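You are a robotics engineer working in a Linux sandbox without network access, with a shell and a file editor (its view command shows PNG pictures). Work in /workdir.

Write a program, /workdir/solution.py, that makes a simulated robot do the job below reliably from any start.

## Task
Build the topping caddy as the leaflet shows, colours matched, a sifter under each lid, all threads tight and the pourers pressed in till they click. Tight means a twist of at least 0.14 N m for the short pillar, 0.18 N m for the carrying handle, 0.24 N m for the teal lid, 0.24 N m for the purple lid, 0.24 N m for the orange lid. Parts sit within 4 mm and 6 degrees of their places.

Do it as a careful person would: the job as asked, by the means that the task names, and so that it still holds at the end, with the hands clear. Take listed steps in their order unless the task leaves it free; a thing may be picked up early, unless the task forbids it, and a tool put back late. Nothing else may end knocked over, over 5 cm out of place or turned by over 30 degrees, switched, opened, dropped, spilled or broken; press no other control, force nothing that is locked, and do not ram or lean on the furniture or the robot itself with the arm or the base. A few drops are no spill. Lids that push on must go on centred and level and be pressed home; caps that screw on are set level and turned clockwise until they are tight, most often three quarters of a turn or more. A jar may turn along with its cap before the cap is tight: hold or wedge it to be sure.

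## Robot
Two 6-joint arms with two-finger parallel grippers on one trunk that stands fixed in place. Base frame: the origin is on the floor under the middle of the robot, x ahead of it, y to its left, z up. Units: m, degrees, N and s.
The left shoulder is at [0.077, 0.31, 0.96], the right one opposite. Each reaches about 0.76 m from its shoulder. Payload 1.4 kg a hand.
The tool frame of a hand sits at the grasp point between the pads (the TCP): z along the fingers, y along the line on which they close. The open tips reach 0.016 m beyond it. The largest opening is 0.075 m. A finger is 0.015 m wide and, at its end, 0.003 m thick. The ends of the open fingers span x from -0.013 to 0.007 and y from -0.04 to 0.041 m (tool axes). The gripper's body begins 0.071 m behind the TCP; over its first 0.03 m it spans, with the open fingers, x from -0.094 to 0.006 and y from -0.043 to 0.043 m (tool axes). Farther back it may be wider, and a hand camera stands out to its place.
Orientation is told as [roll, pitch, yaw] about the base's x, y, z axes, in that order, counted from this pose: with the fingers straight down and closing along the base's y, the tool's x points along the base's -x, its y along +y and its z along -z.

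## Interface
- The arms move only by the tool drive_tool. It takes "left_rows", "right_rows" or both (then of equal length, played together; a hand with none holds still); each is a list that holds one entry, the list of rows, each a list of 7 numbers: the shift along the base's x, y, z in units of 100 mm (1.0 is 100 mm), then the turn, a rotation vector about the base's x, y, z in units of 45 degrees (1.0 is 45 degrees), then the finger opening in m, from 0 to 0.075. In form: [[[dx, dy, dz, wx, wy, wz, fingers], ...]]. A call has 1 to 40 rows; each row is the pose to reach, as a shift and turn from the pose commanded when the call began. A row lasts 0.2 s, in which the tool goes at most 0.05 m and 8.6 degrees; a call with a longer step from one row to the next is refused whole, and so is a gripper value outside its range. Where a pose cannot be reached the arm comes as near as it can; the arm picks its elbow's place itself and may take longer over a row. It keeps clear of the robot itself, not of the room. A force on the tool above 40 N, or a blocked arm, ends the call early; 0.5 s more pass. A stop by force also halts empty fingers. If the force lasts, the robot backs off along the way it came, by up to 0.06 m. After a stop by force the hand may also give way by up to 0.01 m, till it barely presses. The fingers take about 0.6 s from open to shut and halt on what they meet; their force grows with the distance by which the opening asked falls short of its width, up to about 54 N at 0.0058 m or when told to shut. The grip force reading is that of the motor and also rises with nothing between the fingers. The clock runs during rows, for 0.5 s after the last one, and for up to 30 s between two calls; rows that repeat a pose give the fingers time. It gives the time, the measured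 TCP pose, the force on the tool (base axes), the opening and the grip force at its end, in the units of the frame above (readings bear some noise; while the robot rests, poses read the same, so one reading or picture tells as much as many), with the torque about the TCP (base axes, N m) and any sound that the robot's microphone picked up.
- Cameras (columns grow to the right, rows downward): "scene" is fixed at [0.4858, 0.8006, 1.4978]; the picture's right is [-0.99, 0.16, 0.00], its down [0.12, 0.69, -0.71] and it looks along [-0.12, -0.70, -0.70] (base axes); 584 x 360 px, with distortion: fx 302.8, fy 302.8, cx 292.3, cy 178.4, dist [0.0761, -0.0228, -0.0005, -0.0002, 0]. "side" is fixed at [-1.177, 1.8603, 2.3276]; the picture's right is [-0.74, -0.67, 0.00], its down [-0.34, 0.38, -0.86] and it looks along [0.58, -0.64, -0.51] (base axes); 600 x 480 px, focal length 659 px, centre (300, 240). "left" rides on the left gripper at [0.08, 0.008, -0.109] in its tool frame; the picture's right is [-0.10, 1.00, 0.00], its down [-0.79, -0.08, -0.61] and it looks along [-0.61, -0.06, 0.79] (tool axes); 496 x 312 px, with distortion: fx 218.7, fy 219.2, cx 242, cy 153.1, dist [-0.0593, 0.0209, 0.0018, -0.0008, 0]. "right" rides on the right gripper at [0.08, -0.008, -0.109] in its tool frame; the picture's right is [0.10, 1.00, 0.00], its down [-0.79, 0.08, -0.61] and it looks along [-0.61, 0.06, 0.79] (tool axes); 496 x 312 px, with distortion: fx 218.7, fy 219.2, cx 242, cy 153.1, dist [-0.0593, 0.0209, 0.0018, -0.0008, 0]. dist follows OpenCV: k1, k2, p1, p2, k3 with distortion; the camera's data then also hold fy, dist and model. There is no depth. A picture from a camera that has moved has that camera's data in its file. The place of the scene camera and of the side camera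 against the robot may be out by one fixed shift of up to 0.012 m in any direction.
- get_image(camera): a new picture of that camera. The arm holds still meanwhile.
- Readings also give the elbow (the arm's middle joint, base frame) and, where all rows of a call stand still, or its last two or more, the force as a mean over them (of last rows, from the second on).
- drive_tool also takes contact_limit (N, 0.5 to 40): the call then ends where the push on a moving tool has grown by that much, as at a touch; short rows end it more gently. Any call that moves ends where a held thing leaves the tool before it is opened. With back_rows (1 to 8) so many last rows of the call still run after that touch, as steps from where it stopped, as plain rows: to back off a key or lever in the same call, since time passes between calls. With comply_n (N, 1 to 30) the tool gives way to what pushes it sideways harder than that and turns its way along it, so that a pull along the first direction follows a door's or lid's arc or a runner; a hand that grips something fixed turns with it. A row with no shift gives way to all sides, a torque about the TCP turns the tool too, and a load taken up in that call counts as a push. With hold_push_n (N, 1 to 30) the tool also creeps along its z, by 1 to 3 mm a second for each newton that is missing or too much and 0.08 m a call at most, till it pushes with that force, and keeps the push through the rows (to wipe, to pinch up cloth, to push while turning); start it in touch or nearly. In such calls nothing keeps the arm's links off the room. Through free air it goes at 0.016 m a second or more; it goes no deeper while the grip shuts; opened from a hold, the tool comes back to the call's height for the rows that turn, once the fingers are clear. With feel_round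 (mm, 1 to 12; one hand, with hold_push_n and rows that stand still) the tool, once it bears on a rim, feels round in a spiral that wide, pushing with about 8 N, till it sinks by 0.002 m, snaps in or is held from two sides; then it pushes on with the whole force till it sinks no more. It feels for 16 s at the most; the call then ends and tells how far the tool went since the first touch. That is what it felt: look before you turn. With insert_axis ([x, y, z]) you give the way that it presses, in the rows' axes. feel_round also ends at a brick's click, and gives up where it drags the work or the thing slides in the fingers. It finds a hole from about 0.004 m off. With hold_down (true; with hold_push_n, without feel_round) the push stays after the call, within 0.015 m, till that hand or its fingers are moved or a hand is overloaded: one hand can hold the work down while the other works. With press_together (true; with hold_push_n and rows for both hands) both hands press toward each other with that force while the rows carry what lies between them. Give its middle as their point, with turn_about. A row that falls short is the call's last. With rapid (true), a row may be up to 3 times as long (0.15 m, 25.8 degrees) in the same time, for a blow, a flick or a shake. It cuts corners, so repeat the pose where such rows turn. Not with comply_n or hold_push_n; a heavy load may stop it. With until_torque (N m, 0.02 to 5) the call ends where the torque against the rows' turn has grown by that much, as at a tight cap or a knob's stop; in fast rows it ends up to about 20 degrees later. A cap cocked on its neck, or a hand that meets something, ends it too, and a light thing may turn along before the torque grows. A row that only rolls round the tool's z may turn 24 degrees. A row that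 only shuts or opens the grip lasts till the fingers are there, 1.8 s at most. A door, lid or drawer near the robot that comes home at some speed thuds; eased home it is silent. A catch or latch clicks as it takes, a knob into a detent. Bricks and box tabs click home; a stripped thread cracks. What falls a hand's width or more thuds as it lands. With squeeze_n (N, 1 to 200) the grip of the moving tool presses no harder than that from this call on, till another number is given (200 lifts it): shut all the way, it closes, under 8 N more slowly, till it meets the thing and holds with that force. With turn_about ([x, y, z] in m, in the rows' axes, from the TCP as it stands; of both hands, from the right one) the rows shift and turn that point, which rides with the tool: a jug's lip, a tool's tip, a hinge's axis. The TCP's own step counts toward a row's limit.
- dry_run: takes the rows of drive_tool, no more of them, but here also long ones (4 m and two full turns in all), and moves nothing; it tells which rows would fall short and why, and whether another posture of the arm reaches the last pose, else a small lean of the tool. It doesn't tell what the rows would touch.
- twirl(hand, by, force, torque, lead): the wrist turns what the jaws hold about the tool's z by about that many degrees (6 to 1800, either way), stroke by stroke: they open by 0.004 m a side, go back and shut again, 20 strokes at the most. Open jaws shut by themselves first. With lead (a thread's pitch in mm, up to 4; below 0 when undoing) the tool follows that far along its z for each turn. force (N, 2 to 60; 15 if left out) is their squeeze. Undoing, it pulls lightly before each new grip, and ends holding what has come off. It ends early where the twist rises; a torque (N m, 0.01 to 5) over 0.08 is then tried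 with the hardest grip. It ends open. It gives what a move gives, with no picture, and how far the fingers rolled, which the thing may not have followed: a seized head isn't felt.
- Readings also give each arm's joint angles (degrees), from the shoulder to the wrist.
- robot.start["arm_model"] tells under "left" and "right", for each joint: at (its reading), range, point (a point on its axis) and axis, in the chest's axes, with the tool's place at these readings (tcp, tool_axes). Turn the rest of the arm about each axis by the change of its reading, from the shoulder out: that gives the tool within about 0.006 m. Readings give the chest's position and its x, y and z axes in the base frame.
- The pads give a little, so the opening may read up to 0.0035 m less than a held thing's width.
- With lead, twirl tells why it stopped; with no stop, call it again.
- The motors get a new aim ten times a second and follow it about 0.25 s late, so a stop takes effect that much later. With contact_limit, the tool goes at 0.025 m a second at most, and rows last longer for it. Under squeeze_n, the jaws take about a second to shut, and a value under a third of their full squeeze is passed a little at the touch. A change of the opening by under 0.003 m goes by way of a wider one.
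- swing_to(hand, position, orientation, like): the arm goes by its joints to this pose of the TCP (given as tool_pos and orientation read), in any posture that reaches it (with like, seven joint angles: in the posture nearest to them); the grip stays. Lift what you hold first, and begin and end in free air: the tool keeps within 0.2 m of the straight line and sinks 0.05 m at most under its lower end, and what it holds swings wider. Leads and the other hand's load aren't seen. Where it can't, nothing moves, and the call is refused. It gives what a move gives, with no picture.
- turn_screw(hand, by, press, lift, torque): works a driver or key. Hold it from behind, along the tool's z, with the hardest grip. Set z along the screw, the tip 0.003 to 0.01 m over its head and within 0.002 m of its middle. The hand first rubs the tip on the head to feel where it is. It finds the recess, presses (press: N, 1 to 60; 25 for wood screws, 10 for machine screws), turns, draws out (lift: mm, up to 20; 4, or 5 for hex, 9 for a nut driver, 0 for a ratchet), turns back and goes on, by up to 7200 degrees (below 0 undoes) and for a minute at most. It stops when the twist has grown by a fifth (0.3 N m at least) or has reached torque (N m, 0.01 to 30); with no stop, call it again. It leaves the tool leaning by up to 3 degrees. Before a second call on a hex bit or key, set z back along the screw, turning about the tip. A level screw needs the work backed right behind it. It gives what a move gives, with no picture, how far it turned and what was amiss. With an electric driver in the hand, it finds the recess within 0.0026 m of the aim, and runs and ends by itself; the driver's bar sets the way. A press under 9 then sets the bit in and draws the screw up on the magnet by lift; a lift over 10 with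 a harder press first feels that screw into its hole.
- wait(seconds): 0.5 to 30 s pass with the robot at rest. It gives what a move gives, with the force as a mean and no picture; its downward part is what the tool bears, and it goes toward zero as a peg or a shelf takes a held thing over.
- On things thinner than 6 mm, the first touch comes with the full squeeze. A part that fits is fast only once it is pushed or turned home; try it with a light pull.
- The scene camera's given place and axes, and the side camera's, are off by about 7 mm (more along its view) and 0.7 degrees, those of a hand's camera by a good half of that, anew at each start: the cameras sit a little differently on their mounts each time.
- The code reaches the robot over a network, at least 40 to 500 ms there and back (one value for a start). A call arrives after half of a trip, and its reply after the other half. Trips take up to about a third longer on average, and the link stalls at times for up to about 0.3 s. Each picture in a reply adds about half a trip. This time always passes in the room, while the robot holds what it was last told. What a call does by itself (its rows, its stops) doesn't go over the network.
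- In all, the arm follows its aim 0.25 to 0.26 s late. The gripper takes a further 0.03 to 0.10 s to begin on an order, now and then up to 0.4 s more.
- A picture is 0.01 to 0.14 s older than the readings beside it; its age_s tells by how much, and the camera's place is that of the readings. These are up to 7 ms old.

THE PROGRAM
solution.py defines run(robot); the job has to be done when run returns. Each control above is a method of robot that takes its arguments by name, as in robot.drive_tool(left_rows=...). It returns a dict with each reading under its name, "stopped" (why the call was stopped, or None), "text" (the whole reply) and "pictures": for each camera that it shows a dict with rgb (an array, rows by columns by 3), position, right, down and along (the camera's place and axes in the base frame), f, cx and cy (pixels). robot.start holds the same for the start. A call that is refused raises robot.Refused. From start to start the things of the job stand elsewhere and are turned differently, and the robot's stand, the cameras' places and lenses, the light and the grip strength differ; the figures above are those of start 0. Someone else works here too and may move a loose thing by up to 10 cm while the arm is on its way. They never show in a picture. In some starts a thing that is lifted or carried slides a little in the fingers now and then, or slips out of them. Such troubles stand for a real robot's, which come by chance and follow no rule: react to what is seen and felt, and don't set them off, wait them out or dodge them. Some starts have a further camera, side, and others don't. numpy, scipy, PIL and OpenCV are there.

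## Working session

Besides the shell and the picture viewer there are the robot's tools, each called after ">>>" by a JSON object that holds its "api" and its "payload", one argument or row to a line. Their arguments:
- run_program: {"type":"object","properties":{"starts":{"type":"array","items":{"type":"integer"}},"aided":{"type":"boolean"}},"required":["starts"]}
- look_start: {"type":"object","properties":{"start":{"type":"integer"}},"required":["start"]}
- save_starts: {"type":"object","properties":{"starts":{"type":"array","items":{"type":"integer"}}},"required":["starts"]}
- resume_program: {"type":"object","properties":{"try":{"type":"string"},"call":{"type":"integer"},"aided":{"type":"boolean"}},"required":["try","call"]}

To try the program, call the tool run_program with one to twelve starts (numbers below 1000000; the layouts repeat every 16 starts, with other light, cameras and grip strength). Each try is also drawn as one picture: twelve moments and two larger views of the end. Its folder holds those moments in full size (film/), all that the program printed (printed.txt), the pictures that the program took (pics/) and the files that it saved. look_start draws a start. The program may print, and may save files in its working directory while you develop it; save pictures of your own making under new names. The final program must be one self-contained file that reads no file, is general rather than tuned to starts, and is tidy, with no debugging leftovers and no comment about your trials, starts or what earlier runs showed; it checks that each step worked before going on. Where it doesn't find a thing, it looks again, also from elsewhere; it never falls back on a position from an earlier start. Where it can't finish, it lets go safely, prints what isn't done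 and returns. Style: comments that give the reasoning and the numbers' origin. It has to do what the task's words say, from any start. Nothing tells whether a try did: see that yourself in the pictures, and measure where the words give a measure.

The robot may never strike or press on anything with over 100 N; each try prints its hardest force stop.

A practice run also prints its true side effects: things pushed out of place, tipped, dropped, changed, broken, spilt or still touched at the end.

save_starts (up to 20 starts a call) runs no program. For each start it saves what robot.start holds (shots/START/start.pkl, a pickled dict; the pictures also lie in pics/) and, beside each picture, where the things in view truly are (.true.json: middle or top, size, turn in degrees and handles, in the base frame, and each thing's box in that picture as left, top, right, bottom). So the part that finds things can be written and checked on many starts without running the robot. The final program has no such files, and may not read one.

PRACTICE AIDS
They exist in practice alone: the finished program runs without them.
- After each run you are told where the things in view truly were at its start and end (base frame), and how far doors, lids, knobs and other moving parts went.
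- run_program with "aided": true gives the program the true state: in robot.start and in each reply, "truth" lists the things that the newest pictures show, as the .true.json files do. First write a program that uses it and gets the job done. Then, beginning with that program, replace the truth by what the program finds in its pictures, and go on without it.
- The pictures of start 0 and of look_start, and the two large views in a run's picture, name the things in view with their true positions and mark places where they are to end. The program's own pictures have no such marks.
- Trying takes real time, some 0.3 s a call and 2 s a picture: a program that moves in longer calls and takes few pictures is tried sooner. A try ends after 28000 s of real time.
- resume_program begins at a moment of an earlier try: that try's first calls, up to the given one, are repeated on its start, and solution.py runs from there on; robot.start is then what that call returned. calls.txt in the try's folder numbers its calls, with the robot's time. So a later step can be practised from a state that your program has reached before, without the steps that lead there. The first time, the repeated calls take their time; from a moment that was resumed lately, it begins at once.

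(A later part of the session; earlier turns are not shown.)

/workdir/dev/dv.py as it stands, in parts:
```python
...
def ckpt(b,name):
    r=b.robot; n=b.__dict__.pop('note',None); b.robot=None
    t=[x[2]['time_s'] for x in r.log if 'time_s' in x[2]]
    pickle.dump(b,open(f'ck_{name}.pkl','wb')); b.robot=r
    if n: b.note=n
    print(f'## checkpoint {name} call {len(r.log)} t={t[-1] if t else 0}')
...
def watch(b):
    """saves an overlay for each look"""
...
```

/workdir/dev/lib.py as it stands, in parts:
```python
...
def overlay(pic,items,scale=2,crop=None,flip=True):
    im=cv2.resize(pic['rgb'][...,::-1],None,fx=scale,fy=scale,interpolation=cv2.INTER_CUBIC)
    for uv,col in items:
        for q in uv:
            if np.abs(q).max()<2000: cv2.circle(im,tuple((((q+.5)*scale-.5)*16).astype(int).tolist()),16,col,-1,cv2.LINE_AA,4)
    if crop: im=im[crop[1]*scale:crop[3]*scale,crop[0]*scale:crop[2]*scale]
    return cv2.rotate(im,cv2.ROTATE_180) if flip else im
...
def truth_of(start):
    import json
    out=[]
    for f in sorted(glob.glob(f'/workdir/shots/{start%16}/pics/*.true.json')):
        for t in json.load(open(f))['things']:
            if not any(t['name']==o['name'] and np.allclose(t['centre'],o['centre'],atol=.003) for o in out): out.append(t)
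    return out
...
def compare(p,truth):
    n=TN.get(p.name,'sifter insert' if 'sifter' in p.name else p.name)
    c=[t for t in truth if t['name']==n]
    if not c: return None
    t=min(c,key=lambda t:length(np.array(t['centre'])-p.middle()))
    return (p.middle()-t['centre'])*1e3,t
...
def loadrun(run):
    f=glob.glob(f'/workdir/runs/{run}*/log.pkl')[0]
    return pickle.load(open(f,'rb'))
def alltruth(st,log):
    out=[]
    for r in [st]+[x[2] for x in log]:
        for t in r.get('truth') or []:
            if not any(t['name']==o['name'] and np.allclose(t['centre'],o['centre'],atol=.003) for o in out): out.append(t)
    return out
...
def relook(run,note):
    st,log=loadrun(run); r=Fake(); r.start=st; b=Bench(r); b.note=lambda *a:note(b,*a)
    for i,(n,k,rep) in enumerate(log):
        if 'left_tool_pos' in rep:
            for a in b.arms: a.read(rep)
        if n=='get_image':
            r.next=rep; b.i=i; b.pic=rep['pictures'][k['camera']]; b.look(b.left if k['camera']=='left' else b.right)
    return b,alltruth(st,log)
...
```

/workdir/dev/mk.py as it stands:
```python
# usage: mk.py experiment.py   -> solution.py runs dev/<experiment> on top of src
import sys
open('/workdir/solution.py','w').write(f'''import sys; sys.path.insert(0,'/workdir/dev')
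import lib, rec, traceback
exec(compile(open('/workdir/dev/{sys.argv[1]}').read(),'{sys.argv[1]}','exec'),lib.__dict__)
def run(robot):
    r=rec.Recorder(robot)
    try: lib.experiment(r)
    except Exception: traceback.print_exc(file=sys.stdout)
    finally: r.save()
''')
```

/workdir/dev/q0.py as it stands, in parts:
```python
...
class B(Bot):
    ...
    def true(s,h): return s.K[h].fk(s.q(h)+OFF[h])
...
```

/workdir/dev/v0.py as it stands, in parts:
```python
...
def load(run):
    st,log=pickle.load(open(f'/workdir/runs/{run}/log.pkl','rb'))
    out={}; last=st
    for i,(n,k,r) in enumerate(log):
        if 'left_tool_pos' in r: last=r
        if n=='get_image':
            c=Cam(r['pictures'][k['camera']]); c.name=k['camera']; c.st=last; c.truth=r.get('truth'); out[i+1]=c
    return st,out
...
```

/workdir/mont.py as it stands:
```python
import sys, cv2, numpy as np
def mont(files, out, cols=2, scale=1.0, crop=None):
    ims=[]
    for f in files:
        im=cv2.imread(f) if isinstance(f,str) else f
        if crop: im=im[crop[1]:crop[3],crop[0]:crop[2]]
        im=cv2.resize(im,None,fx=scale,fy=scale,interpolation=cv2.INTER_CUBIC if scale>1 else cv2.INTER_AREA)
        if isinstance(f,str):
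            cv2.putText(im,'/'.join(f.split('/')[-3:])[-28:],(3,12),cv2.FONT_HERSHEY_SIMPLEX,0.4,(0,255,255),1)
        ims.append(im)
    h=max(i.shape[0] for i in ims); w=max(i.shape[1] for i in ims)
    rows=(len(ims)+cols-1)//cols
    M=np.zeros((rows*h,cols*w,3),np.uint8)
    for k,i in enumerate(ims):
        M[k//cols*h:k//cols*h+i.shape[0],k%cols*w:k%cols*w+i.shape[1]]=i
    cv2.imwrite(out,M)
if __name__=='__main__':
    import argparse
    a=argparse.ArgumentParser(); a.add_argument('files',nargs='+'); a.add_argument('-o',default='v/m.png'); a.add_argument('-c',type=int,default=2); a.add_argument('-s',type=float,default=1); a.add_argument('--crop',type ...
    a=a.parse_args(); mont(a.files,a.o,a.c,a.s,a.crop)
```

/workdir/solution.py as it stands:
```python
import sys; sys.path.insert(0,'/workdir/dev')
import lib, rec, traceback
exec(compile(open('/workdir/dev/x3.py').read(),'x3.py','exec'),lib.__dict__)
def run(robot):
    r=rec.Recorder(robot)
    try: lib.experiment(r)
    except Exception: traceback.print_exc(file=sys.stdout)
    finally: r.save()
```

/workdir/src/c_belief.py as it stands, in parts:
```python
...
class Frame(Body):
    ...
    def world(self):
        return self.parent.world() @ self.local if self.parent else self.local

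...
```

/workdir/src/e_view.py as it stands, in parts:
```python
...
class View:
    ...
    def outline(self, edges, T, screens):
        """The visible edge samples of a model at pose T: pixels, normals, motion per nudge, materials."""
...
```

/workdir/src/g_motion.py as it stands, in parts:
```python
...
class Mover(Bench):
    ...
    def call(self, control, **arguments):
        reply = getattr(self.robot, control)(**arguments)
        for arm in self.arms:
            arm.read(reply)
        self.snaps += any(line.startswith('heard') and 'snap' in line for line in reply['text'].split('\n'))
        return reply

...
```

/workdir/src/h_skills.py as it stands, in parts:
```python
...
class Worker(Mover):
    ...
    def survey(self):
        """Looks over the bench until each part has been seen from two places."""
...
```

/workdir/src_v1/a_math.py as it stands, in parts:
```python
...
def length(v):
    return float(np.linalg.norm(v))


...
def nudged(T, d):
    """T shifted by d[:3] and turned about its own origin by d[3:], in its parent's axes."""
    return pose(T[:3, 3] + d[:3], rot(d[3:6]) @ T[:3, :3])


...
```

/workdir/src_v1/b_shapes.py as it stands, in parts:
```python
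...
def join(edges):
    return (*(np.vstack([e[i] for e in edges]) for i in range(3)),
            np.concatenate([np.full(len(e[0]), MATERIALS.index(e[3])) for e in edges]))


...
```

```bash
cd /workdir/dev; python3 - <<'E'
from lib import *
print(sorted({t['name'] for t in truth_of(0)}))
for n in (3,5):
    print(n,[(t['name'],t['centre'][:2],t['yaw']) for t in truth_of(n) if abs(t['centre'][1])<.26])
E
cat lay2.py; grep -h "lid" ../runs/027*/printed.txt | head -5; ls ../runs/027*/ | head -20
```

```text
['caddy base', 'carrying handle', 'green cruet', 'green pourer', 'guard plate', 'orange shaker', 'purple shaker', 'red cruet', 'red pourer', 'short pillar', 'sifter insert', 'teal shaker', 'yellow cruet', 'yellow pourer']
3 [('caddy base', [0.544, 0.056], -96.0), ('green cruet', [0.719, -0.193], -79.0), ('yellow cruet', [0.641, -0.134], -110.0), ('sifter insert', [0.381, 0.177], -104.0), ('orange shaker', [0.44, 0.252], -34.0), ('short pillar', [0.363, -0.129], -117.0), ('red pourer', [0.535, -0.14], -90.0), ('yellow pourer', [0.535, -0.2], -90.0)]
5 [('caddy base', [0.552, 0.108], -94.0), ('green cruet', [0.61, -0.173], -95.0), ('yellow cruet', [0.637, -0.089], -102.0), ('orange shaker', [0.397, 0.214], -86.0), ('short pillar', [0.475, -0.064], -82.0), ('green pourer', [0.535, -0.21], -90.0), ('red pourer', [0.535, -0.09], -90.0), ('yellow pourer', [0.535, -0.15], -90.0)]
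from lib import *
ims=[]
for s in range(16):
    im=np.full((400,330,3),255,np.uint8); f=lambda p:(int((p[0]-.27)*560),int((.36-p[1])*520))
    T=truth_of(s)
    for t in T:
        n=t['name']; c=t['centre']; r={'cruet':23,'shaker':23,'insert':21,'lid':26,'pillar':13,'handle':16,'pourer':13}.get(n.split()[-1])
        col={'cruet':(0,160,0),'shaker':(160,0,160),'insert':(120,120,120),'lid':(255,0,0),'pillar':(0,0,0)}.get(n.split()[-1],(0,120,200))
        if r: cv2.circle(im,f(c),int(r*.54),col,-1)
        else: cv2.polylines(im,[np.array([f(p) for p in apply(upright(c,t['yaw']*DEG),np.c_[BOARD,np.zeros(4)]*MM)])],True,(0,120,200),2)
    cv2.polylines(im,[np.array([f(p) for p in apply(upright([.43,-.03,0],-103*DEG),np.c_[BOARD,np.zeros(4)]*MM)])],True,(0,0,255),1)
    cv2.line(im,f((.3,1)),f((.3,-1)),(0,0,0)); cv2.putText(im,str(s),(290,390),0,.6,(0,0,0)); ims.append(im)
    print(s,[(t['name'][:8],t['centre'][:2]) for t in T if 'pourer' in t['name'] or 'handle' in t['name']])
cv2.imwrite('/workdir/v/a.png',cv2.resize(np.vstack([np.hstack(ims[i:i+6]+[ims[0]*0]*(i+6-16)) for i in range(0,16,6)]),None,fx=.8,fy=.8,interpolation=cv2.INTER_AREA))
calls.txt
ck_cruet.pkl
ck_pourer.pkl
ck_pressed.pkl
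film
film.png
log.pkl
ov
pics
printed.txt
solution.py
```

```bash
cd /workdir/dev; python3 - <<'E'
from lib import *
import json
f=sorted(glob.glob('/workdir/shots/0/pics/*.true.json'))
for x in f:
    d=json.load(open(x)); print(x,d.keys(),[t['name'] for t in d['things']])
st,log=loadrun('022_start0'); print({t['name']:t['centre'] for t in alltruth(st,log)})
for run in glob.glob('/workdir/runs/*/ck_survey.pkl'):
    b=pickle.load(open(run,'rb')); print(run,[(p.name,p.world()[:2,3].round(3)) for p in [*b.lids.values(),*b.sifters]])
E
ls ../shots/0 ../shots/0/pics; ls ../runs
```

```text
/workdir/shots/0/pics/000_left.true.json dict_keys(['time_s', 'things']) ['caddy base', 'guard plate', 'green cruet', 'red cruet', 'yellow cruet', 'teal shaker', 'sifter insert', 'purple shaker', 'sifter insert', 'orange shaker', 'sifter insert', 'short pillar', 'carrying handle', 'green pourer', 'red pourer', 'yellow pourer']
/workdir/shots/0/pics/000_right.true.json dict_keys(['time_s', 'things']) ['caddy base', 'guard plate', 'green cruet', 'red cruet', 'yellow cruet', 'teal shaker', 'sifter insert', 'purple shaker', 'sifter insert', 'orange shaker', 'sifter insert', 'short pillar', 'carrying handle', 'green pourer', 'red pourer', 'yellow pourer']
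/workdir/shots/0/pics/000_scene.true.json dict_keys(['time_s', 'things']) ['caddy base', 'guard plate', 'green cruet', 'red cruet', 'yellow cruet', 'teal shaker', 'sifter insert', 'purple shaker', 'sifter insert', 'orange shaker', 'sifter insert', 'short pillar', 'carrying handle', 'green pourer', 'red pourer', 'yellow pourer']
/workdir/shots/0/pics/000_side.true.json dict_keys(['time_s', 'things']) ['caddy base', 'guard plate', 'green cruet', 'red cruet', 'yellow cruet', 'teal shaker', 'sifter insert', 'purple shaker', 'sifter insert', 'orange shaker', 'sifter insert', 'short pillar', 'carrying handle', 'green pourer', 'red pourer', 'yellow pourer']
{'caddy base': [0.486, 0.058, 0.757], 'guard plate': [0.486, 0.058, 0.801], 'green cruet': [0.737, -0.113, 0.807], 'red cruet': [0.732, -0.255, 0.807], 'yellow cruet': [0.621, -0.153, 0.807], 'teal shaker': [0.45, 0.37, 0.784], 'sifter insert': [0.439, 0.057, 0.842], 'purple shaker': [0.435, 0.053, 0.796], 'orange shaker': [0.423, 0.251, 0.784], 'carrying handle': [0.486, 0.058, 0.879], 'green pourer': [0.535, -0.26, 0.776], 'red pourer': [0.535, -0.14, 0.776], 'yellow pourer': [0.535, -0.2, 0.776], 'teal lid': [0.349, -0.194, 0.751], 'short pillar': [0.486, 0.058, 0.793]}
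/workdir/runs/009_start0/ck_survey.pkl [('orange lid', array([ 0.451, -0.184])), ('purple lid', array([ 0.409, -0.295])), ('teal lid', array([ 0.344, -0.196])), ('sifter 1', array([0.34 , 0.266])), ('sifter 2', array([0.348, 0.349])), ('sifter 3', array([0.371, 0.481]))]
../shots/0:
pics
start.pkl

../shots/0/pics:
000_left.json
000_left.png
000_left.true.json
000_right.json
000_right.png
000_right.true.json
000_scene.json
000_scene.png
000_scene.true.json
000_side.json
000_side.png
000_side.true.json
002_start0
003_start0
004_start0
005_start0
006_start0
006_start3
006_start7
007_start0
007_start3
008_start0
009_start0
010_start0
011_start0
012_start0
013_start0
014_start0
015_start0
016_start0
017_start0
018_start0
019_start0
020_start0
021_start0
022_start0
023_start0
024_start0
025_start0
026_start0
027_start0
```

```bash
cd /workdir/dev; cat > x3.py <<'E'
def experiment(r):
    import time
    b=Job(r); t0=time.process_time(); watch(b)
    try: b.survey()
    except Trouble as x: print('TROUBLE',x)
    ckpt(b,'survey'); T=alltruth(r.start,r.log)
    print('cpu %.0f'%(time.process_time()-t0),'pics',sum(x[0]=='get_image' for x in r.log),*['%s %s'%(p.name,c[0].round().astype(int)) for p in b.parts for c in [compare(p,T)] if c and length(c[0][:2])>14])
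E
python3 mk.py x3.py
```

```text
(no output)
```

>>> {"api": "run_program", "payload": {
  "starts": [17,18,19,20,21,22,23,24,25,26,27,28],
  "aided": true
}}

```text
start 17: the program ran to its end; ended at 125 s after 69 calls; force stops 0; side effects: none; picture: runs/028_start17/film.png
truly, at the start (base frame, m): caddy base middle [0.513, 0.073, 0.757], turned -94.0 degrees; guard plate middle [0.595, 0.353, 0.751], turned -102.0 degrees; green cruet middle [0.616, -0.225, 0.807], turned -117.0 degrees; red cruet middle [0.632, -0.351, 0.807], turned -82.0 degrees; yellow cruet middle [0.673, -0.06, 0.807], turned -86.0 degrees; teal shaker middle [0.43, 0.373, 0.784], turned -73.0 degrees; sifter insert middle [0.336, 0.276, 0.749], turned -91.0 degrees; purple shaker middle [0.428, 0.464, 0.784], turned -95.0 degrees; sifter insert middle [0.345, 0.343, 0.749], turned -82.0 degrees; orange shaker middle [0.418, 0.255, 0.784], turned -80.0 degrees; sifter insert middle [0.354, 0.454, 0.749], turned -67.0 degrees; short pillar middle [0.432, -0.108, 0.768], turned -56.0 degrees; carrying handle middle [0.535, -0.32, 0.813], turned -90.0 degrees; green pourer middle [0.535, -0.26, 0.776], turned -90.0 degrees; red pourer middle [0.535, -0.14, 0.776], turned -90.0 degrees; yellow pourer middle [0.535, -0.2, 0.776], turned -90.0 degrees
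truly, at the end (base frame, m): caddy base middle [0.513, 0.073, 0.757], turned -94.0 degrees; guard plate middle [0.595, 0.353, 0.751], turned -102.0 degrees; green cruet middle [0.616, -0.225, 0.807], turned -117.0 degrees; red cruet middle [0.632, -0.351, 0.807], turned -82.0 degrees; yellow cruet middle [0.673, -0.06, 0.807], turned -86.0 degrees; teal shaker middle [0.43, 0.373, 0.784], turned -73.0 degrees; sifter insert middle [0.336, 0.276, 0.749], turned -91.0 degrees; purple shaker middle [0.428, 0.464, 0.784], turned -95.0 degrees; sifter insert middle [0.345, 0.343, 0.749], turned -82.0 degrees; orange shaker middle [0.418, 0.255, 0.784], turned -80.0 degrees; sifter insert middle [0.354, 0.454, 0.749], turned -67.0 degrees; short pillar middle [0.432, -0.108, 0.768], turned -56.0 degrees; carrying handle middle [0.535, -0.32, 0.813], turned -90.0 degrees; green pourer middle [0.535, -0.26, 0.776], turned -90.0 degrees; red pourer middle [0.535, -0.14, 0.776], turned -90.0 degrees; yellow pourer middle [0.535, -0.2, 0.776], turned -90.0 degrees
## checkpoint survey call 69 t=124.6
cpu 19 pics 31 base [-14  -9   0] yellow cruet [-16 -12   0] red cruet [-20 -11   1] green cruet [-18 -11   0] handle [-21 -10   0] yellow pourer [-18 -10   0] red pourer [-17 -10   0] green pourer [-19 -10   0] pillar [-17  -8   0]

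start 18: the program ran to its end; ended at 64 s after 29 calls; force stops 0; side effects: none; picture: runs/028_start18/film.png
truly, at the start (base frame, m): caddy base middle [0.498, 0.074, 0.757], turned -106.0 degrees; guard plate middle [0.595, 0.382, 0.751], turned -89.0 degrees; green cruet middle [0.635, -0.225, 0.807], turned -134.0 degrees; red cruet middle [0.733, -0.268, 0.807], turned -112.0 degrees; yellow cruet middle [0.622, -0.125, 0.807], turned -127.0 degrees; teal shaker middle [0.454, 0.342, 0.784], turned -66.0 degrees; sifter insert middle [0.347, 0.252, 0.749], turned -101.0 degrees; purple shaker middle [0.455, 0.497, 0.784], turned -71.0 degrees; sifter insert middle [0.346, 0.35, 0.749], turned -58.0 degrees; orange shaker middle [0.423, 0.265, 0.784], turned -69.0 degrees; sifter insert middle [0.373, 0.464, 0.749], turned -47.0 degrees; short pillar middle [0.331, -0.119, 0.768], turned -54.0 degrees; carrying handle middle [0.535, -0.32, 0.813], turned -90.0 degrees; green pourer middle [0.535, -0.26, 0.776], turned -90.0 degrees; red pourer middle [0.535, -0.14, 0.776], turned -90.0 degrees; yellow pourer middle [0.535, -0.2, 0.776], turned -90.0 degrees
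truly, at the end (base frame, m): caddy base middle [0.498, 0.074, 0.757], turned -106.0 degrees; guard plate middle [0.595, 0.382, 0.751], turned -89.0 degrees; green cruet middle [0.635, -0.225, 0.807], turned -134.0 degrees; red cruet middle [0.733, -0.268, 0.807], turned -112.0 degrees; yellow cruet middle [0.622, -0.125, 0.807], turned -127.0 degrees; teal shaker middle [0.454, 0.342, 0.784], turned -66.0 degrees; sifter insert middle [0.347, 0.252, 0.749], turned -101.0 degrees; purple shaker middle [0.455, 0.497, 0.784], turned -71.0 degrees; sifter insert middle [0.346, 0.35, 0.749], turned -58.0 degrees; orange shaker middle [0.423, 0.265, 0.784], turned -69.0 degrees; sifter insert middle [0.373, 0.464, 0.749], turned -47.0 degrees; short pillar middle [0.331, -0.119, 0.768], turned -54.0 degrees; carrying handle middle [0.535, -0.32, 0.813], turned -90.0 degrees; green pourer middle [0.535, -0.26, 0.776], turned -90.0 degrees; red pourer middle [0.535, -0.14, 0.776], turned -90.0 degrees; yellow pourer middle [0.535, -0.2, 0.776], turned -90.0 degrees
## checkpoint survey call 29 t=63.7
cpu 10 pics 13 pillar [421 449   0]

start 19: the program ran to its end; ended at 130 s after 61 calls; force stops 0; side effects: none; picture: runs/028_start19/film.png
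truly, at the start (base frame, m): caddy base middle [0.544, 0.056, 0.757], turned -96.0 degrees; guard plate middle [0.605, 0.382, 0.751], turned -102.0 degrees; green cruet middle [0.719, -0.193, 0.807], turned -79.0 degrees; red cruet middle [0.686, -0.305, 0.807], turned -125.0 degrees; yellow cruet middle [0.641, -0.134, 0.807], turned -110.0 degrees; teal shaker middle [0.427, 0.346, 0.784], turned -64.0 degrees; sifter insert middle [0.381, 0.177, 0.749], turned -104.0 degrees; purple shaker middle [0.431, 0.43, 0.784], turned -56.0 degrees; sifter insert middle [0.353, 0.35, 0.749], turned -70.0 degrees; orange shaker middle [0.44, 0.252, 0.784], turned -34.0 degrees; sifter insert middle [0.352, 0.443, 0.749], turned -52.0 degrees; short pillar middle [0.363, -0.129, 0.768], turned -117.0 degrees; carrying handle middle [0.535, -0.32, 0.813], turned -90.0 degrees; green pourer middle [0.535, -0.26, 0.776], turned -90.0 degrees; red pourer middle [0.535, -0.14, 0.776], turned -90.0 degrees; yellow pourer middle [0.535, -0.2, 0.776], turned -90.0 degrees
truly, at the end (base frame, m): caddy base middle [0.544, 0.056, 0.757], turned -96.0 degrees; guard plate middle [0.605, 0.382, 0.751], turned -102.0 degrees; green cruet middle [0.719, -0.193, 0.807], turned -79.0 degrees; red cruet middle [0.686, -0.305, 0.807], turned -125.0 degrees; yellow cruet middle [0.641, -0.134, 0.807], turned -110.0 degrees; teal shaker middle [0.427, 0.346, 0.784], turned -64.0 degrees; sifter insert middle [0.381, 0.177, 0.749], turned -104.0 degrees; purple shaker middle [0.431, 0.43, 0.784], turned -56.0 degrees; sifter insert middle [0.353, 0.35, 0.749], turned -70.0 degrees; orange shaker middle [0.44, 0.252, 0.784], turned -34.0 degrees; sifter insert middle [0.352, 0.443,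 0.749], turned -52.0 degrees; short pillar middle [0.363, -0.129, 0.768], turned -117.0 degrees; carrying handle middle [0.535, -0.32, 0.813], turned -90.0 degrees; green pourer middle [0.535, -0.26, 0.776], turned -90.0 degrees; red pourer middle [0.535, -0.14, 0.776], turned -90.0 degrees; yellow pourer middle [0.535, -0.2, 0.776], turned -90.0 degrees
## checkpoint survey call 61 t=130.2
cpu 19 pics 27

start 20: the program ran to its end; ended at 152 s after 82 calls; force stops 0; side effects: none; picture: runs/028_start20/film.png
truly, at the start (base frame, m): caddy base middle [0.478, 0.076, 0.757], turned -89.0 degrees; guard plate middle [0.604, 0.366, 0.751], turned -95.0 degrees; green cruet middle [0.628, -0.234, 0.807], turned -107.0 degrees; red cruet middle [0.746, -0.199, 0.807], turned -98.0 degrees; yellow cruet middle [0.67, -0.054, 0.807], turned -109.0 degrees; teal shaker middle [0.443, 0.371, 0.784], turned -62.0 degrees; sifter insert middle [0.341, 0.209, 0.749], turned -100.0 degrees; purple shaker middle [0.431, 0.472, 0.784], turned -62.0 degrees; sifter insert middle [0.359, 0.339, 0.749], turned -62.0 degrees; orange shaker middle [0.428, 0.249, 0.784], turned -69.0 degrees; sifter insert middle [0.343, 0.42, 0.749], turned -61.0 degrees; short pillar middle [0.371, -0.129, 0.768], turned -57.0 degrees; carrying handle middle [0.535, -0.32, 0.813], turned -90.0 degrees; green pourer middle [0.535, -0.26, 0.776], turned -90.0 degrees; red pourer middle [0.535, -0.14, 0.776], turned -90.0 degrees; yellow pourer middle [0.535, -0.2, 0.776], turned -90.0 degrees
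truly, at the end (base frame, m): caddy base middle [0.478, 0.076, 0.757], turned -89.0 degrees; guard plate middle [0.604, 0.366, 0.751], turned -95.0 degrees; green cruet middle [0.628, -0.234, 0.807], turned -107.0 degrees; red cruet middle [0.746, -0.199, 0.807], turned -98.0 degrees; yellow cruet middle [0.67, -0.054, 0.807], turned -109.0 degrees; teal shaker middle [0.443, 0.371, 0.784], turned -62.0 degrees; sifter insert middle [0.341, 0.209, 0.749], turned -100.0 degrees; purple shaker middle [0.431, 0.472, 0.784], turned -62.0 degrees; sifter insert middle [0.359, 0.339, 0.749], turned -62.0 degrees; orange shaker middle [0.428, 0.249, 0.784], turned -69.0 degrees; sifter insert middle [0.343, 0.42, 0.749], turned -61.0 degrees; short pillar middle [0.371, -0.129, 0.768], turned -57.0 degrees; carrying handle middle [0.535, -0.32, 0.813], turned -90.0 degrees; green pourer middle [0.535, -0.26, 0.776], turned -90.0 degrees; red pourer middle [0.535, -0.14, 0.776], turned -90.0 degrees; yellow pourer middle [0.535, -0.2, 0.776], turned -90.0 degrees
## checkpoint survey call 82 t=151.9
cpu 17 pics 37 base [-14  -6   0] yellow cruet [-15  -8   0] red cruet [-17  -9   1] green cruet [-17  -7   0] handle [-19  -6   0] yellow pourer [-17  -6   0] red pourer [-16  -6   0] green pourer [-18  -6   0] pillar [-16  -4   1]

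start 21: the program ran to its end; ended at 196 s after 84 calls; force stops 0; side effects: none; picture: runs/028_start21/film.png
truly, at the start (base frame, m): caddy base middle [0.552, 0.107, 0.757], turned -94.0 degrees; guard plate middle [0.593, 0.452, 0.751], turned -83.0 degrees; green cruet middle [0.61, -0.173, 0.807], turned -95.0 degrees; red cruet middle [0.675, -0.268, 0.807], turned -104.0 degrees; yellow cruet middle [0.637, -0.089, 0.807], turned -102.0 degrees; teal shaker middle [0.446, 0.388, 0.784], turned -85.0 degrees; sifter insert middle [0.465, 0.282, 0.749], turned -90.0 degrees; purple shaker middle [0.441, 0.506, 0.784], turned -57.0 degrees; sifter insert middle [0.404, 0.317, 0.749], turned -91.0 degrees; orange shaker middle [0.398, 0.214, 0.784], turned -86.0 degrees; sifter insert middle [0.351, 0.468, 0.749], turned -32.0 degrees; short pillar middle [0.475, -0.064, 0.768], turned -82.0 degrees; carrying handle middle [0.535, -0.27, 0.813], turned -90.0 degrees; green pourer middle [0.535, -0.21, 0.776], turned -90.0 degrees; red pourer middle [0.535, -0.09, 0.776], turned -90.0 degrees; yellow pourer middle [0.535, -0.15, 0.776], turned -90.0 degrees
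truly, at the end (base frame, m): caddy base middle [0.552, 0.107, 0.757], turned -94.0 degrees; guard plate middle [0.593, 0.452, 0.751], turned -83.0 degrees; green cruet middle [0.61, -0.173, 0.807], turned -95.0 degrees; red cruet middle [0.675, -0.268, 0.807], turned -104.0 degrees; yellow cruet middle [0.637, -0.089, 0.807], turned -102.0 degrees; teal shaker middle [0.446, 0.388, 0.784], turned -85.0 degrees; sifter insert middle [0.465, 0.282, 0.749], turned -90.0 degrees; purple shaker middle [0.441, 0.506, 0.784], turned -57.0 degrees; sifter insert middle [0.404, 0.317, 0.749], turned -91.0 degrees; orange shaker middle [0.398, 0.214, 0.784], turned -86.0 degrees; sifter insert middle [0.351, 0.468, 0.749], turned -32.0 degrees; short pillar middle [0.475, -0.064, 0.768], turned -82.0 degrees; carrying handle middle [0.535, -0.27, 0.813], turned -90.0 degrees; green pourer middle [0.535, -0.21, 0.776], turned -90.0 degrees; red pourer middle [0.535, -0.09, 0.776], turned -90.0 degrees; yellow pourer middle [0.535, -0.15, 0.776], turned -90.0 degrees
TROUBLE not found: purple shaker
## checkpoint survey call 84 t=195.8
cpu 21 pics 37 base [  9 -14   0] plate [ 18 -15   0] yellow cruet [  5 -18   0] red cruet [ -1 -18   1] green cruet [  2 -17   0] orange shaker [ 12 -11   0] purple shaker [-441 -506 -740] teal shaker [ 17 -11   0] handle [ -1 -15   0] yellow pourer [  2 -15   0] red pourer [  4 -15   0] green pourer [  1 -15   0] sifter 1 [ 14 -13   0] sifter 2 [ 15 -11   0] sifter 3 [19 -9  0] pillar [266 253   1]

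start 22: the program ran to its end; ended at 70 s after 32 calls; force stops 0; side effects: none; picture: runs/028_start22/film.png
truly, at the start (base frame, m): caddy base middle [0.509, 0.08, 0.757], turned -94.0 degrees; guard plate middle [0.615, 0.353, 0.751], turned -100.0 degrees; green cruet middle [0.634, -0.236, 0.807], turned -87.0 degrees; red cruet middle [0.604, -0.367, 0.807], turned -145.0 degrees; yellow cruet middle [0.66, -0.137, 0.807], turned -86.0 degrees; teal shaker middle [0.438, 0.367, 0.784], turned -47.0 degrees; sifter insert middle [0.376, 0.258, 0.749], turned -102.0 degrees; purple shaker middle [0.43, 0.476, 0.784], turned -67.0 degrees; sifter insert middle [0.344, 0.335, 0.749], turned -65.0 degrees; orange shaker middle [0.452, 0.271, 0.784], turned -61.0 degrees; sifter insert middle [0.345, 0.464, 0.749], turned -60.0 degrees; short pillar middle [0.421, -0.101, 0.768], turned -58.0 degrees; carrying handle middle [0.535, -0.32, 0.813], turned -90.0 degrees; green pourer middle [0.535, -0.26, 0.776], turned -90.0 degrees; red pourer middle [0.535, -0.14, 0.776], turned -90.0 degrees; yellow pourer middle [0.535, -0.2, 0.776], turned -90.0 degrees
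truly, at the end (base frame, m): caddy base middle [0.509, 0.08, 0.757], turned -94.0 degrees; guard plate middle [0.615, 0.353, 0.751], turned -100.0 degrees; green cruet middle [0.634, -0.236, 0.807], turned -87.0 degrees; red cruet middle [0.604, -0.367, 0.807], turned -145.0 degrees; yellow cruet middle [0.66, -0.137, 0.807], turned -86.0 degrees; teal shaker middle [0.438, 0.367, 0.784], turned -47.0 degrees; sifter insert middle [0.376, 0.258, 0.749], turned -102.0 degrees; purple shaker middle [0.43, 0.476, 0.784], turned -67.0 degrees; sifter insert middle [0.344, 0.335, 0.749], turned -65.0 degrees; orange shaker middle [0.452, 0.271, 0.784], turned -61.0 degrees; sifter insert middle [0.345, 0.464, 0.749], turned -60.0 degrees; short pillar middle [0.421, -0.101, 0.768], turned -58.0 degrees; carrying handle middle [0.535, -0.32, 0.813], turned -90.0 degrees; green pourer middle [0.535, -0.26, 0.776], turned -90.0 degrees; red pourer middle [0.535, -0.14, 0.776], turned -90.0 degrees; yellow pourer middle [0.535, -0.2, 0.776], turned -90.0 degrees
## checkpoint survey call 32 t=70.1
cpu 12 pics 14

start 23: the program ran to its end; ended at 89 s after 42 calls; force stops 0; side effects: none; picture: runs/028_start23/film.png
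truly, at the start (base frame, m): caddy base middle [0.544, 0.068, 0.757], turned -107.0 degrees; guard plate middle [0.624, 0.365, 0.751], turned -88.0 degrees; green cruet middle [0.617, -0.211, 0.807], turned -108.0 degrees; red cruet middle [0.632, -0.334, 0.807], turned -95.0 degrees; yellow cruet middle [0.647, -0.129, 0.807], turned -108.0 degrees; teal shaker middle [0.458, 0.353, 0.784], turned -95.0 degrees; sifter insert middle [0.349, 0.22, 0.749], turned -73.0 degrees; purple shaker middle [0.463, 0.426, 0.784], turned -75.0 degrees; sifter insert middle [0.345, 0.304, 0.749], turned -67.0 degrees; orange shaker middle [0.438, 0.278, 0.784], turned -52.0 degrees; sifter insert middle [0.37, 0.443, 0.749], turned -28.0 degrees; short pillar middle [0.366, -0.156, 0.768], turned -59.0 degrees; carrying handle middle [0.535, -0.32, 0.813], turned -90.0 degrees; green pourer middle [0.535, -0.26, 0.776], turned -90.0 degrees; red pourer middle [0.535, -0.14, 0.776], turned -90.0 degrees; yellow pourer middle [0.535, -0.2, 0.776], turned -90.0 degrees
truly, at the end (base frame, m): caddy base middle [0.544, 0.068, 0.757], turned -107.0 degrees; guard plate middle [0.624, 0.365, 0.751], turned -88.0 degrees; green cruet middle [0.617, -0.211, 0.807], turned -108.0 degrees; red cruet middle [0.632, -0.334, 0.807], turned -95.0 degrees; yellow cruet middle [0.647, -0.129, 0.807], turned -108.0 degrees; teal shaker middle [0.458, 0.353, 0.784], turned -95.0 degrees; sifter insert middle [0.349, 0.22, 0.749], turned -73.0 degrees; purple shaker middle [0.463, 0.426, 0.784], turned -75.0 degrees; sifter insert middle [0.345, 0.304, 0.749], turned -67.0 degrees; orange shaker middle [0.438, 0.278, 0.784], turned -52.0 degrees; sifter insert middle [0.37, 0.443, 0.749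], turned -28.0 degrees; short pillar middle [0.366, -0.156, 0.768], turned -59.0 degrees; carrying handle middle [0.535, -0.32, 0.813], turned -90.0 degrees; green pourer middle [0.535, -0.26, 0.776], turned -90.0 degrees; red pourer middle [0.535, -0.14, 0.776], turned -90.0 degrees; yellow pourer middle [0.535, -0.2, 0.776], turned -90.0 degrees
## checkpoint survey call 42 t=89.0
cpu 13 pics 19 pillar [503 161   0]

start 24: the program ran to its end; ended at 151 s after 67 calls; force stops 0; side effects: none; picture: runs/028_start24/film.png
truly, at the start (base frame, m): caddy base middle [0.494, 0.07, 0.757], turned -110.0 degrees; guard plate middle [0.578, 0.355, 0.751], turned -87.0 degrees; green cruet middle [0.684, -0.219, 0.807], turned -134.0 degrees; red cruet middle [0.649, -0.297, 0.807], turned -107.0 degrees; yellow cruet middle [0.645, -0.127, 0.807], turned -106.0 degrees; teal shaker middle [0.446, 0.376, 0.784], turned -90.0 degrees; sifter insert middle [0.345, 0.255, 0.749], turned -99.0 degrees; purple shaker middle [0.43, 0.45, 0.784], turned -70.0 degrees; sifter insert middle [0.349, 0.324, 0.749], turned -47.0 degrees; orange shaker middle [0.435, 0.286, 0.784], turned -73.0 degrees; sifter insert middle [0.352, 0.436, 0.749], turned -33.0 degrees; short pillar middle [0.436, -0.1, 0.768], turned -96.0 degrees; carrying handle middle [0.535, -0.32, 0.813], turned -90.0 degrees; green pourer middle [0.535, -0.26, 0.776], turned -90.0 degrees; red pourer middle [0.535, -0.14, 0.776], turned -90.0 degrees; yellow pourer middle [0.535, -0.2, 0.776], turned -90.0 degrees
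truly, at the end (base frame, m): caddy base middle [0.494, 0.07, 0.757], turned -110.0 degrees; guard plate middle [0.578, 0.355, 0.751], turned -87.0 degrees; green cruet middle [0.684, -0.219, 0.807], turned -134.0 degrees; red cruet middle [0.649, -0.297, 0.807], turned -107.0 degrees; yellow cruet middle [0.645, -0.127, 0.807], turned -106.0 degrees; teal shaker middle [0.446, 0.376, 0.784], turned -90.0 degrees; sifter insert middle [0.345, 0.255, 0.749], turned -99.0 degrees; purple shaker middle [0.43, 0.45, 0.784], turned -70.0 degrees; sifter insert middle [0.349, 0.324, 0.749], turned -47.0 degrees; orange shaker middle [0.435, 0.286, 0.784], turned -73.0 degrees; sifter insert middle [0.352, 0.436, 0.749], turned -33.0 degrees; short pillar middle [0.436, -0.1, 0.768], turned -96.0 degrees; carrying handle middle [0.535, -0.32, 0.813], turned -90.0 degrees; green pourer middle [0.535, -0.26, 0.776], turned -90.0 degrees; red pourer middle [0.535, -0.14, 0.776], turned -90.0 degrees; yellow pourer middle [0.535, -0.2, 0.776], turned -90.0 degrees
## checkpoint survey call 67 t=150.3
cpu 17 pics 30

start 25: the program ran to its end; ended at 110 s after 56 calls; force stops 0; side effects: none; picture: runs/028_start25/film.png
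truly, at the start (base frame, m): caddy base middle [0.543, 0.012, 0.757], turned -87.0 degrees; guard plate middle [0.625, 0.279, 0.751], turned -85.0 degrees; green cruet middle [0.608, -0.256, 0.807], turned -98.0 degrees; red cruet middle [0.605, -0.368, 0.807], turned -107.0 degrees; yellow cruet middle [0.665, -0.17, 0.807], turned -136.0 degrees; teal shaker middle [0.48, 0.309, 0.784], turned -88.0 degrees; sifter insert middle [0.336, 0.092, 0.749], turned -85.0 degrees; purple shaker middle [0.461, 0.379, 0.784], turned -85.0 degrees; sifter insert middle [0.345, 0.192, 0.749], turned -54.0 degrees; orange shaker middle [0.438, 0.225, 0.784], turned -58.0 degrees; sifter insert middle [0.375, 0.352, 0.749], turned -57.0 degrees; short pillar middle [0.41, -0.104, 0.768], turned -72.0 degrees; carrying handle middle [0.535, -0.37, 0.813], turned -90.0 degrees; green pourer middle [0.535, -0.31, 0.776], turned -90.0 degrees; red pourer middle [0.535, -0.19, 0.776], turned -90.0 degrees; yellow pourer middle [0.535, -0.25, 0.776], turned -90.0 degrees
truly, at the end (base frame, m): caddy base middle [0.543, 0.012, 0.757], turned -87.0 degrees; guard plate middle [0.625, 0.279, 0.751], turned -85.0 degrees; green cruet middle [0.608, -0.256, 0.807], turned -98.0 degrees; red cruet middle [0.605, -0.368, 0.807], turned -107.0 degrees; yellow cruet middle [0.665, -0.17, 0.807], turned -136.0 degrees; teal shaker middle [0.48, 0.309, 0.784], turned -88.0 degrees; sifter insert middle [0.336, 0.092, 0.749], turned -85.0 degrees; purple shaker middle [0.461, 0.379, 0.784], turned -85.0 degrees; sifter insert middle [0.345, 0.192, 0.749], turned -54.0 degrees; orange shaker middle [0.438, 0.225, 0.784], turned -58.0 degrees; sifter insert middle [0.375, 0.352, 0.749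], turned -57.0 degrees; short pillar middle [0.41, -0.104, 0.768], turned -72.0 degrees; carrying handle middle [0.535, -0.37, 0.813], turned -90.0 degrees; green pourer middle [0.535, -0.31, 0.776], turned -90.0 degrees; red pourer middle [0.535, -0.19, 0.776], turned -90.0 degrees; yellow pourer middle [0.535, -0.25, 0.776], turned -90.0 degrees
## checkpoint survey call 56 t=110.3
cpu 18 pics 25

start 26: the program ran to its end; ended at 185 s after 82 calls; force stops 0; side effects: none; picture: runs/028_start26/film.png
truly, at the start (base frame, m): caddy base middle [0.534, 0.025, 0.757], turned -102.0 degrees; guard plate middle [0.62, 0.331, 0.751], turned -71.0 degrees; green cruet middle [0.63, -0.276, 0.807], turned -123.0 degrees; red cruet middle [0.725, -0.362, 0.807], turned -109.0 degrees; yellow cruet middle [0.657, -0.159, 0.807], turned -108.0 degrees; teal shaker middle [0.433, 0.305, 0.784], turned -67.0 degrees; sifter insert middle [0.349, 0.191, 0.749], turned -96.0 degrees; purple shaker middle [0.452, 0.439, 0.784], turned -95.0 degrees; sifter insert middle [0.358, 0.266, 0.749], turned -97.0 degrees; orange shaker middle [0.42, 0.2, 0.784], turned -82.0 degrees; sifter insert middle [0.364, 0.419, 0.749], turned -52.0 degrees; short pillar middle [0.363, -0.127, 0.768], turned -76.0 degrees; carrying handle middle [0.535, -0.37, 0.813], turned -90.0 degrees; green pourer middle [0.535, -0.31, 0.776], turned -90.0 degrees; red pourer middle [0.535, -0.19, 0.776], turned -90.0 degrees; yellow pourer middle [0.535, -0.25, 0.776], turned -90.0 degrees
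truly, at the end (base frame, m): caddy base middle [0.534, 0.025, 0.757], turned -102.0 degrees; guard plate middle [0.62, 0.331, 0.751], turned -71.0 degrees; green cruet middle [0.63, -0.276, 0.807], turned -123.0 degrees; red cruet middle [0.725, -0.362, 0.807], turned -109.0 degrees; yellow cruet middle [0.657, -0.159, 0.807], turned -108.0 degrees; teal shaker middle [0.433, 0.305, 0.784], turned -67.0 degrees; sifter insert middle [0.349, 0.191, 0.749], turned -96.0 degrees; purple shaker middle [0.452, 0.439, 0.784], turned -95.0 degrees; sifter insert middle [0.358, 0.266, 0.749], turned -97.0 degrees; orange shaker middle [0.42, 0.2, 0.784], turned -82.0 degrees; sifter insert middle [0.364, 0.419, 0.749], turned -52.0 degrees; short pillar middle [0.363, -0.127, 0.768], turned -76.0 degrees; carrying handle middle [0.535, -0.37, 0.813], turned -90.0 degrees; green pourer middle [0.535, -0.31, 0.776], turned -90.0 degrees; red pourer middle [0.535, -0.19, 0.776], turned -90.0 degrees; yellow pourer middle [0.535, -0.25, 0.776], turned -90.0 degrees
## checkpoint survey call 82 t=185.0
cpu 21 pics 37 red cruet [-11  -9   1]

start 27: the program ran to its end; ended at 51 s after 25 calls; force stops 0; side effects: none; picture: runs/028_start27/film.png
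truly, at the start (base frame, m): caddy base middle [0.506, 0.072, 0.757], turned -99.0 degrees; guard plate middle [0.586, 0.386, 0.751], turned -81.0 degrees; green cruet middle [0.632, -0.233, 0.807], turned -100.0 degrees; red cruet middle [0.756, -0.21, 0.807], turned -140.0 degrees; yellow cruet middle [0.674, -0.041, 0.807], turned -120.0 degrees; teal shaker middle [0.431, 0.337, 0.784], turned -76.0 degrees; sifter insert middle [0.329, 0.248, 0.749], turned -87.0 degrees; purple shaker middle [0.431, 0.461, 0.784], turned -74.0 degrees; sifter insert middle [0.349, 0.332, 0.749], turned -56.0 degrees; orange shaker middle [0.43, 0.26, 0.784], turned -64.0 degrees; sifter insert middle [0.354, 0.434, 0.749], turned -46.0 degrees; short pillar middle [0.412, -0.1, 0.768], turned -78.0 degrees; carrying handle middle [0.535, -0.32, 0.813], turned -90.0 degrees; green pourer middle [0.535, -0.26, 0.776], turned -90.0 degrees; red pourer middle [0.535, -0.14, 0.776], turned -90.0 degrees; yellow pourer middle [0.535, -0.2, 0.776], turned -90.0 degrees
truly, at the end (base frame, m): caddy base middle [0.506, 0.072, 0.757], turned -99.0 degrees; guard plate middle [0.586, 0.386, 0.751], turned -81.0 degrees; green cruet middle [0.632, -0.233, 0.807], turned -100.0 degrees; red cruet middle [0.756, -0.21, 0.807], turned -140.0 degrees; yellow cruet middle [0.674, -0.041, 0.807], turned -120.0 degrees; teal shaker middle [0.431, 0.337, 0.784], turned -76.0 degrees; sifter insert middle [0.329, 0.248, 0.749], turned -87.0 degrees; purple shaker middle [0.431, 0.461, 0.784], turned -74.0 degrees; sifter insert middle [0.349, 0.332, 0.749], turned -56.0 degrees; orange shaker middle [0.43, 0.26, 0.784], turned -64.0 degrees; sifter insert middle [0.354, 0.434, 0.749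], turned -46.0 degrees; short pillar middle [0.412, -0.1, 0.768], turned -78.0 degrees; carrying handle middle [0.535, -0.32, 0.813], turned -90.0 degrees; green pourer middle [0.535, -0.26, 0.776], turned -90.0 degrees; red pourer middle [0.535, -0.14, 0.776], turned -90.0 degrees; yellow pourer middle [0.535, -0.2, 0.776], turned -90.0 degrees
## checkpoint survey call 25 t=50.8
cpu 9 pics 11 red cruet [13 11  0] green cruet [12 10  0] handle [15  9  0] yellow pourer [13  8  0] red pourer [12  8  0] green pourer [13  8  0]

start 28: the program ran to its end; ended at 101 s after 47 calls; force stops 0; side effects: none; picture: runs/028_start28/film.png
truly, at the start (base frame, m): caddy base middle [0.476, 0.074, 0.757], turned -79.0 degrees; guard plate middle [0.575, 0.355, 0.751], turned -88.0 degrees; green cruet middle [0.639, -0.204, 0.807], turned -124.0 degrees; red cruet middle [0.707, -0.306, 0.807], turned -125.0 degrees; yellow cruet middle [0.684, -0.114, 0.807], turned -142.0 degrees; teal shaker middle [0.44, 0.376, 0.784], turned -77.0 degrees; sifter insert middle [0.345, 0.263, 0.749], turned -101.0 degrees; purple shaker middle [0.429, 0.454, 0.784], turned -72.0 degrees; sifter insert middle [0.361, 0.357, 0.749], turned -81.0 degrees; orange shaker middle [0.432, 0.26, 0.784], turned -63.0 degrees; sifter insert middle [0.353, 0.43, 0.749], turned -50.0 degrees; short pillar middle [0.351, -0.155, 0.768], turned -70.0 degrees; carrying handle middle [0.535, -0.32, 0.813], turned -90.0 degrees; green pourer middle [0.535, -0.26, 0.776], turned -90.0 degrees; red pourer middle [0.535, -0.14, 0.776], turned -90.0 degrees; yellow pourer middle [0.535, -0.2, 0.776], turned -90.0 degrees
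truly, at the end (base frame, m): caddy base middle [0.476, 0.074, 0.757], turned -79.0 degrees; guard plate middle [0.575, 0.355, 0.751], turned -88.0 degrees; green cruet middle [0.639, -0.204, 0.807], turned -124.0 degrees; red cruet middle [0.707, -0.306, 0.807], turned -125.0 degrees; yellow cruet middle [0.684, -0.114, 0.807], turned -142.0 degrees; teal shaker middle [0.44, 0.376, 0.784], turned -77.0 degrees; sifter insert middle [0.345, 0.263, 0.749], turned -101.0 degrees; purple shaker middle [0.429, 0.454, 0.784], turned -72.0 degrees; sifter insert middle [0.361, 0.357, 0.749], turned -81.0 degrees; orange shaker middle [0.432, 0.26, 0.784], turned -63.0 degrees; sifter insert middle [0.353, 0.43, 0.749], turned -50.0 degrees; short pillar middle [0.351, -0.155, 0.768], turned -70.0 degrees; carrying handle middle [0.535, -0.32, 0.813], turned -90.0 degrees; green pourer middle [0.535, -0.26, 0.776], turned -90.0 degrees; red pourer middle [0.535, -0.14, 0.776], turned -90.0 degrees; yellow pourer middle [0.535, -0.2, 0.776], turned -90.0 degrees
## checkpoint survey call 47 t=101.1
cpu 15 pics 21 pillar [384 445   0]
```

```bash
cd /workdir/dev; cat > sv.py <<'E'
from lib import *
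import sys
def short(p): return (p.name[0] if ' ' in p.name and 'sifter' not in p.name else '')+p.shape.kind[:3]+(p.name[-1] if 'sifter' in p.name else '')
for run in sys.argv[1:]:
    out=[]; state={}; n=[0]
    def note(b,w,*a):
        if w=='look':
            n[0]+=1; ch=[]
            for p in b.parts:
                s=min(p.sightings,2)*p.known
                if s!=state.get(p,0): ch.append(short(p)+'-+*'[s]); state[p]=s
            if ch and (n[0]>10 or any(c[-1]=='-' for c in ch) or any('pil' in c for c in ch)): out.append('%d%s:'%(b.i+1,a[0].camera.parent.side[0])+','.join(c for c in ch if n[0]>10 or c[-1]=='-' or 'pil' in c))
    b,T=relook(run,note)
    print(run,' '.join(out),'| bad:',*['%s %s'%(p.name,p.world()[:2,3].round(2)) for p in b.parts for c in [compare(p,T)] if c and length(c[0][:2])>30],flush=True)
E
(python3 sv.py 028_start{17,18,19,20,21,22} > /tmp/va.txt 2>&1 &  python3 sv.py 028_start{23,24,25,26,27,28} > /tmp/vb.txt 2>&1; wait); cat /tmp/va.txt /tmp/vb.txt
```

```text
028_start17 4l:pil+ 13r:pil* 26l:psha*,sif2+ 28l:sif2* 33r:sif1* 37r:tlid+ 50l:sif3+ 59r:tlid* 68l:sif3* | bad:
028_start18 8l:pil+ 26l:psha*,sif1*,sif3* 28l:pil* | bad: pillar [0.75 0.33]
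028_start19 15r:pil+ 24l:psha*,sif2+,sif3+ 31r:pil* 60l:sif2*,sif3* | bad:
028_start20 15r:pil+ 26l:psha*,sif2*,sif3* 35r:pil* 37r:tlid+ 81r:tlid* | bad:
028_start21 8l:pil+ 24l:sif3* 26l:pil* | bad: purple shaker [0. 0.] pillar [0.74 0.19]
028_start22 4l:pil+ 13r:pil* 24l:psha*,sif2*,sif3+ 26l:sif3* 31r:sif1* | bad:
028_start23 6l:pil+ 15r:sif1- 26l:sif1+ 28l:sif1* 33r:sif3* 37r:tlid* 41r:pil* | bad: pillar [0.87 0.  ]
028_start24 4l:pil+ 13r:pil* 26l:psha*,sif2*,sif3+ 31r:sif1* 35r:tlid* 66l:sif3* | bad:
028_start25 13r:pil+ 15r:sif1-,pil* 24l:sif1+ 33r:olid* 35r:han+ 46l:sif1* 55r:han* | bad:
028_start26 4l:pil+ 17r:pil- 19r:pil+ 33r:sif2* 37r:han*,olid* 65r:pil- 70l:sif3* 79r:pil+ 81r:pil* | bad:
028_start27 4l:pil+ 13r:pil* 24l:psha*,sif1*,sif3* | bad:
028_start28 6l:plid- 8l:pil+ 24l:psha*,sif2+,sif3+ 26l:sif3* 31r:sif1* 35r:plid* 44l:pil* 46l:sif2* | bad: pillar [0.74 0.29]
```

```bash
cd /workdir/dev; cat > sv2.py <<'E'
from lib import *
import sys
# sv2.py run name call... : guesses for that part in those pictures
ims=[]
for arg in sys.argv[1:]:
    run,name,calls=arg.split(':'); calls=[int(c) for c in calls.split(',')]; G=[]
    def note(b,w,*a):
        if b.i+1 not in calls: return
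        if w=='guess' and name in a[1].name:
            print(run,b.i+1,a[1].name,'%d/%d'%(a[2].matched,a[2].shown),a[3][:2,3].round(3))
            if a[2].shown: G.append((a[0].outline(a[1].shape.edges,nudged(a[3],a[2].nudge),[])[0],(0,0,255)))
        if w=='look':
            im=overlay(b.pic,G,1); G.clear(); cv2.putText(im,'%s %d'%(run[-2:],b.i+1),(4,14),0,.5,(0,0,255)); ims.append(im)
    relook(run,note)
while len(ims)%3: ims.append(ims[0]*0)
cv2.imwrite('/workdir/v/a.png',np.vstack([np.hstack(ims[i:i+3]) for i in range(0,len(ims),3)]))
E
python3 sv2.py "028_start21:purple shaker:6,8,26" "028_start20:teal lid:15,17,35" 028_start17:sifter:4,6,26
```

```text
028_start17 4 sifter 1 17/24 [ 0.779 -0.019]
028_start17 4 sifter 1 15/15 [ 0.668 -0.353]
028_start17 4 sifter 1 0/0 [ 0.819 -0.044]
028_start17 4 sifter 1 15/24 [ 0.402 -0.092]
028_start17 4 sifter 2 17/24 [ 0.779 -0.019]
028_start17 4 sifter 2 15/15 [ 0.668 -0.353]
028_start17 4 sifter 2 0/0 [ 0.819 -0.044]
028_start17 4 sifter 2 15/24 [ 0.402 -0.092]
028_start17 4 sifter 3 17/24 [ 0.779 -0.019]
028_start17 4 sifter 3 15/15 [ 0.668 -0.353]
028_start17 4 sifter 3 0/0 [ 0.819 -0.044]
028_start17 4 sifter 3 15/24 [ 0.402 -0.092]
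028_start17 6 sifter 1 17/24 [0.825 0.649]
028_start17 6 sifter 2 17/24 [0.825 0.649]
028_start17 6 sifter 3 17/24 [0.825 0.649]
028_start17 26 sifter 2 24/24 [0.347 0.446]
028_start17 26 sifter 2 20/24 [0.725 0.639]
028_start17 26 sifter 2 8/15 [0.702 0.634]
028_start17 26 sifter 2 0/0 [0.68  0.636]
028_start17 26 sifter 3 20/24 [0.725 0.639]
028_start17 26 sifter 3 8/14 [0.702 0.634]
028_start17 26 sifter 3 0/0 [0.681 0.636]
028_start17 26 sifter 3 11/16 [0.653 0.638]
```

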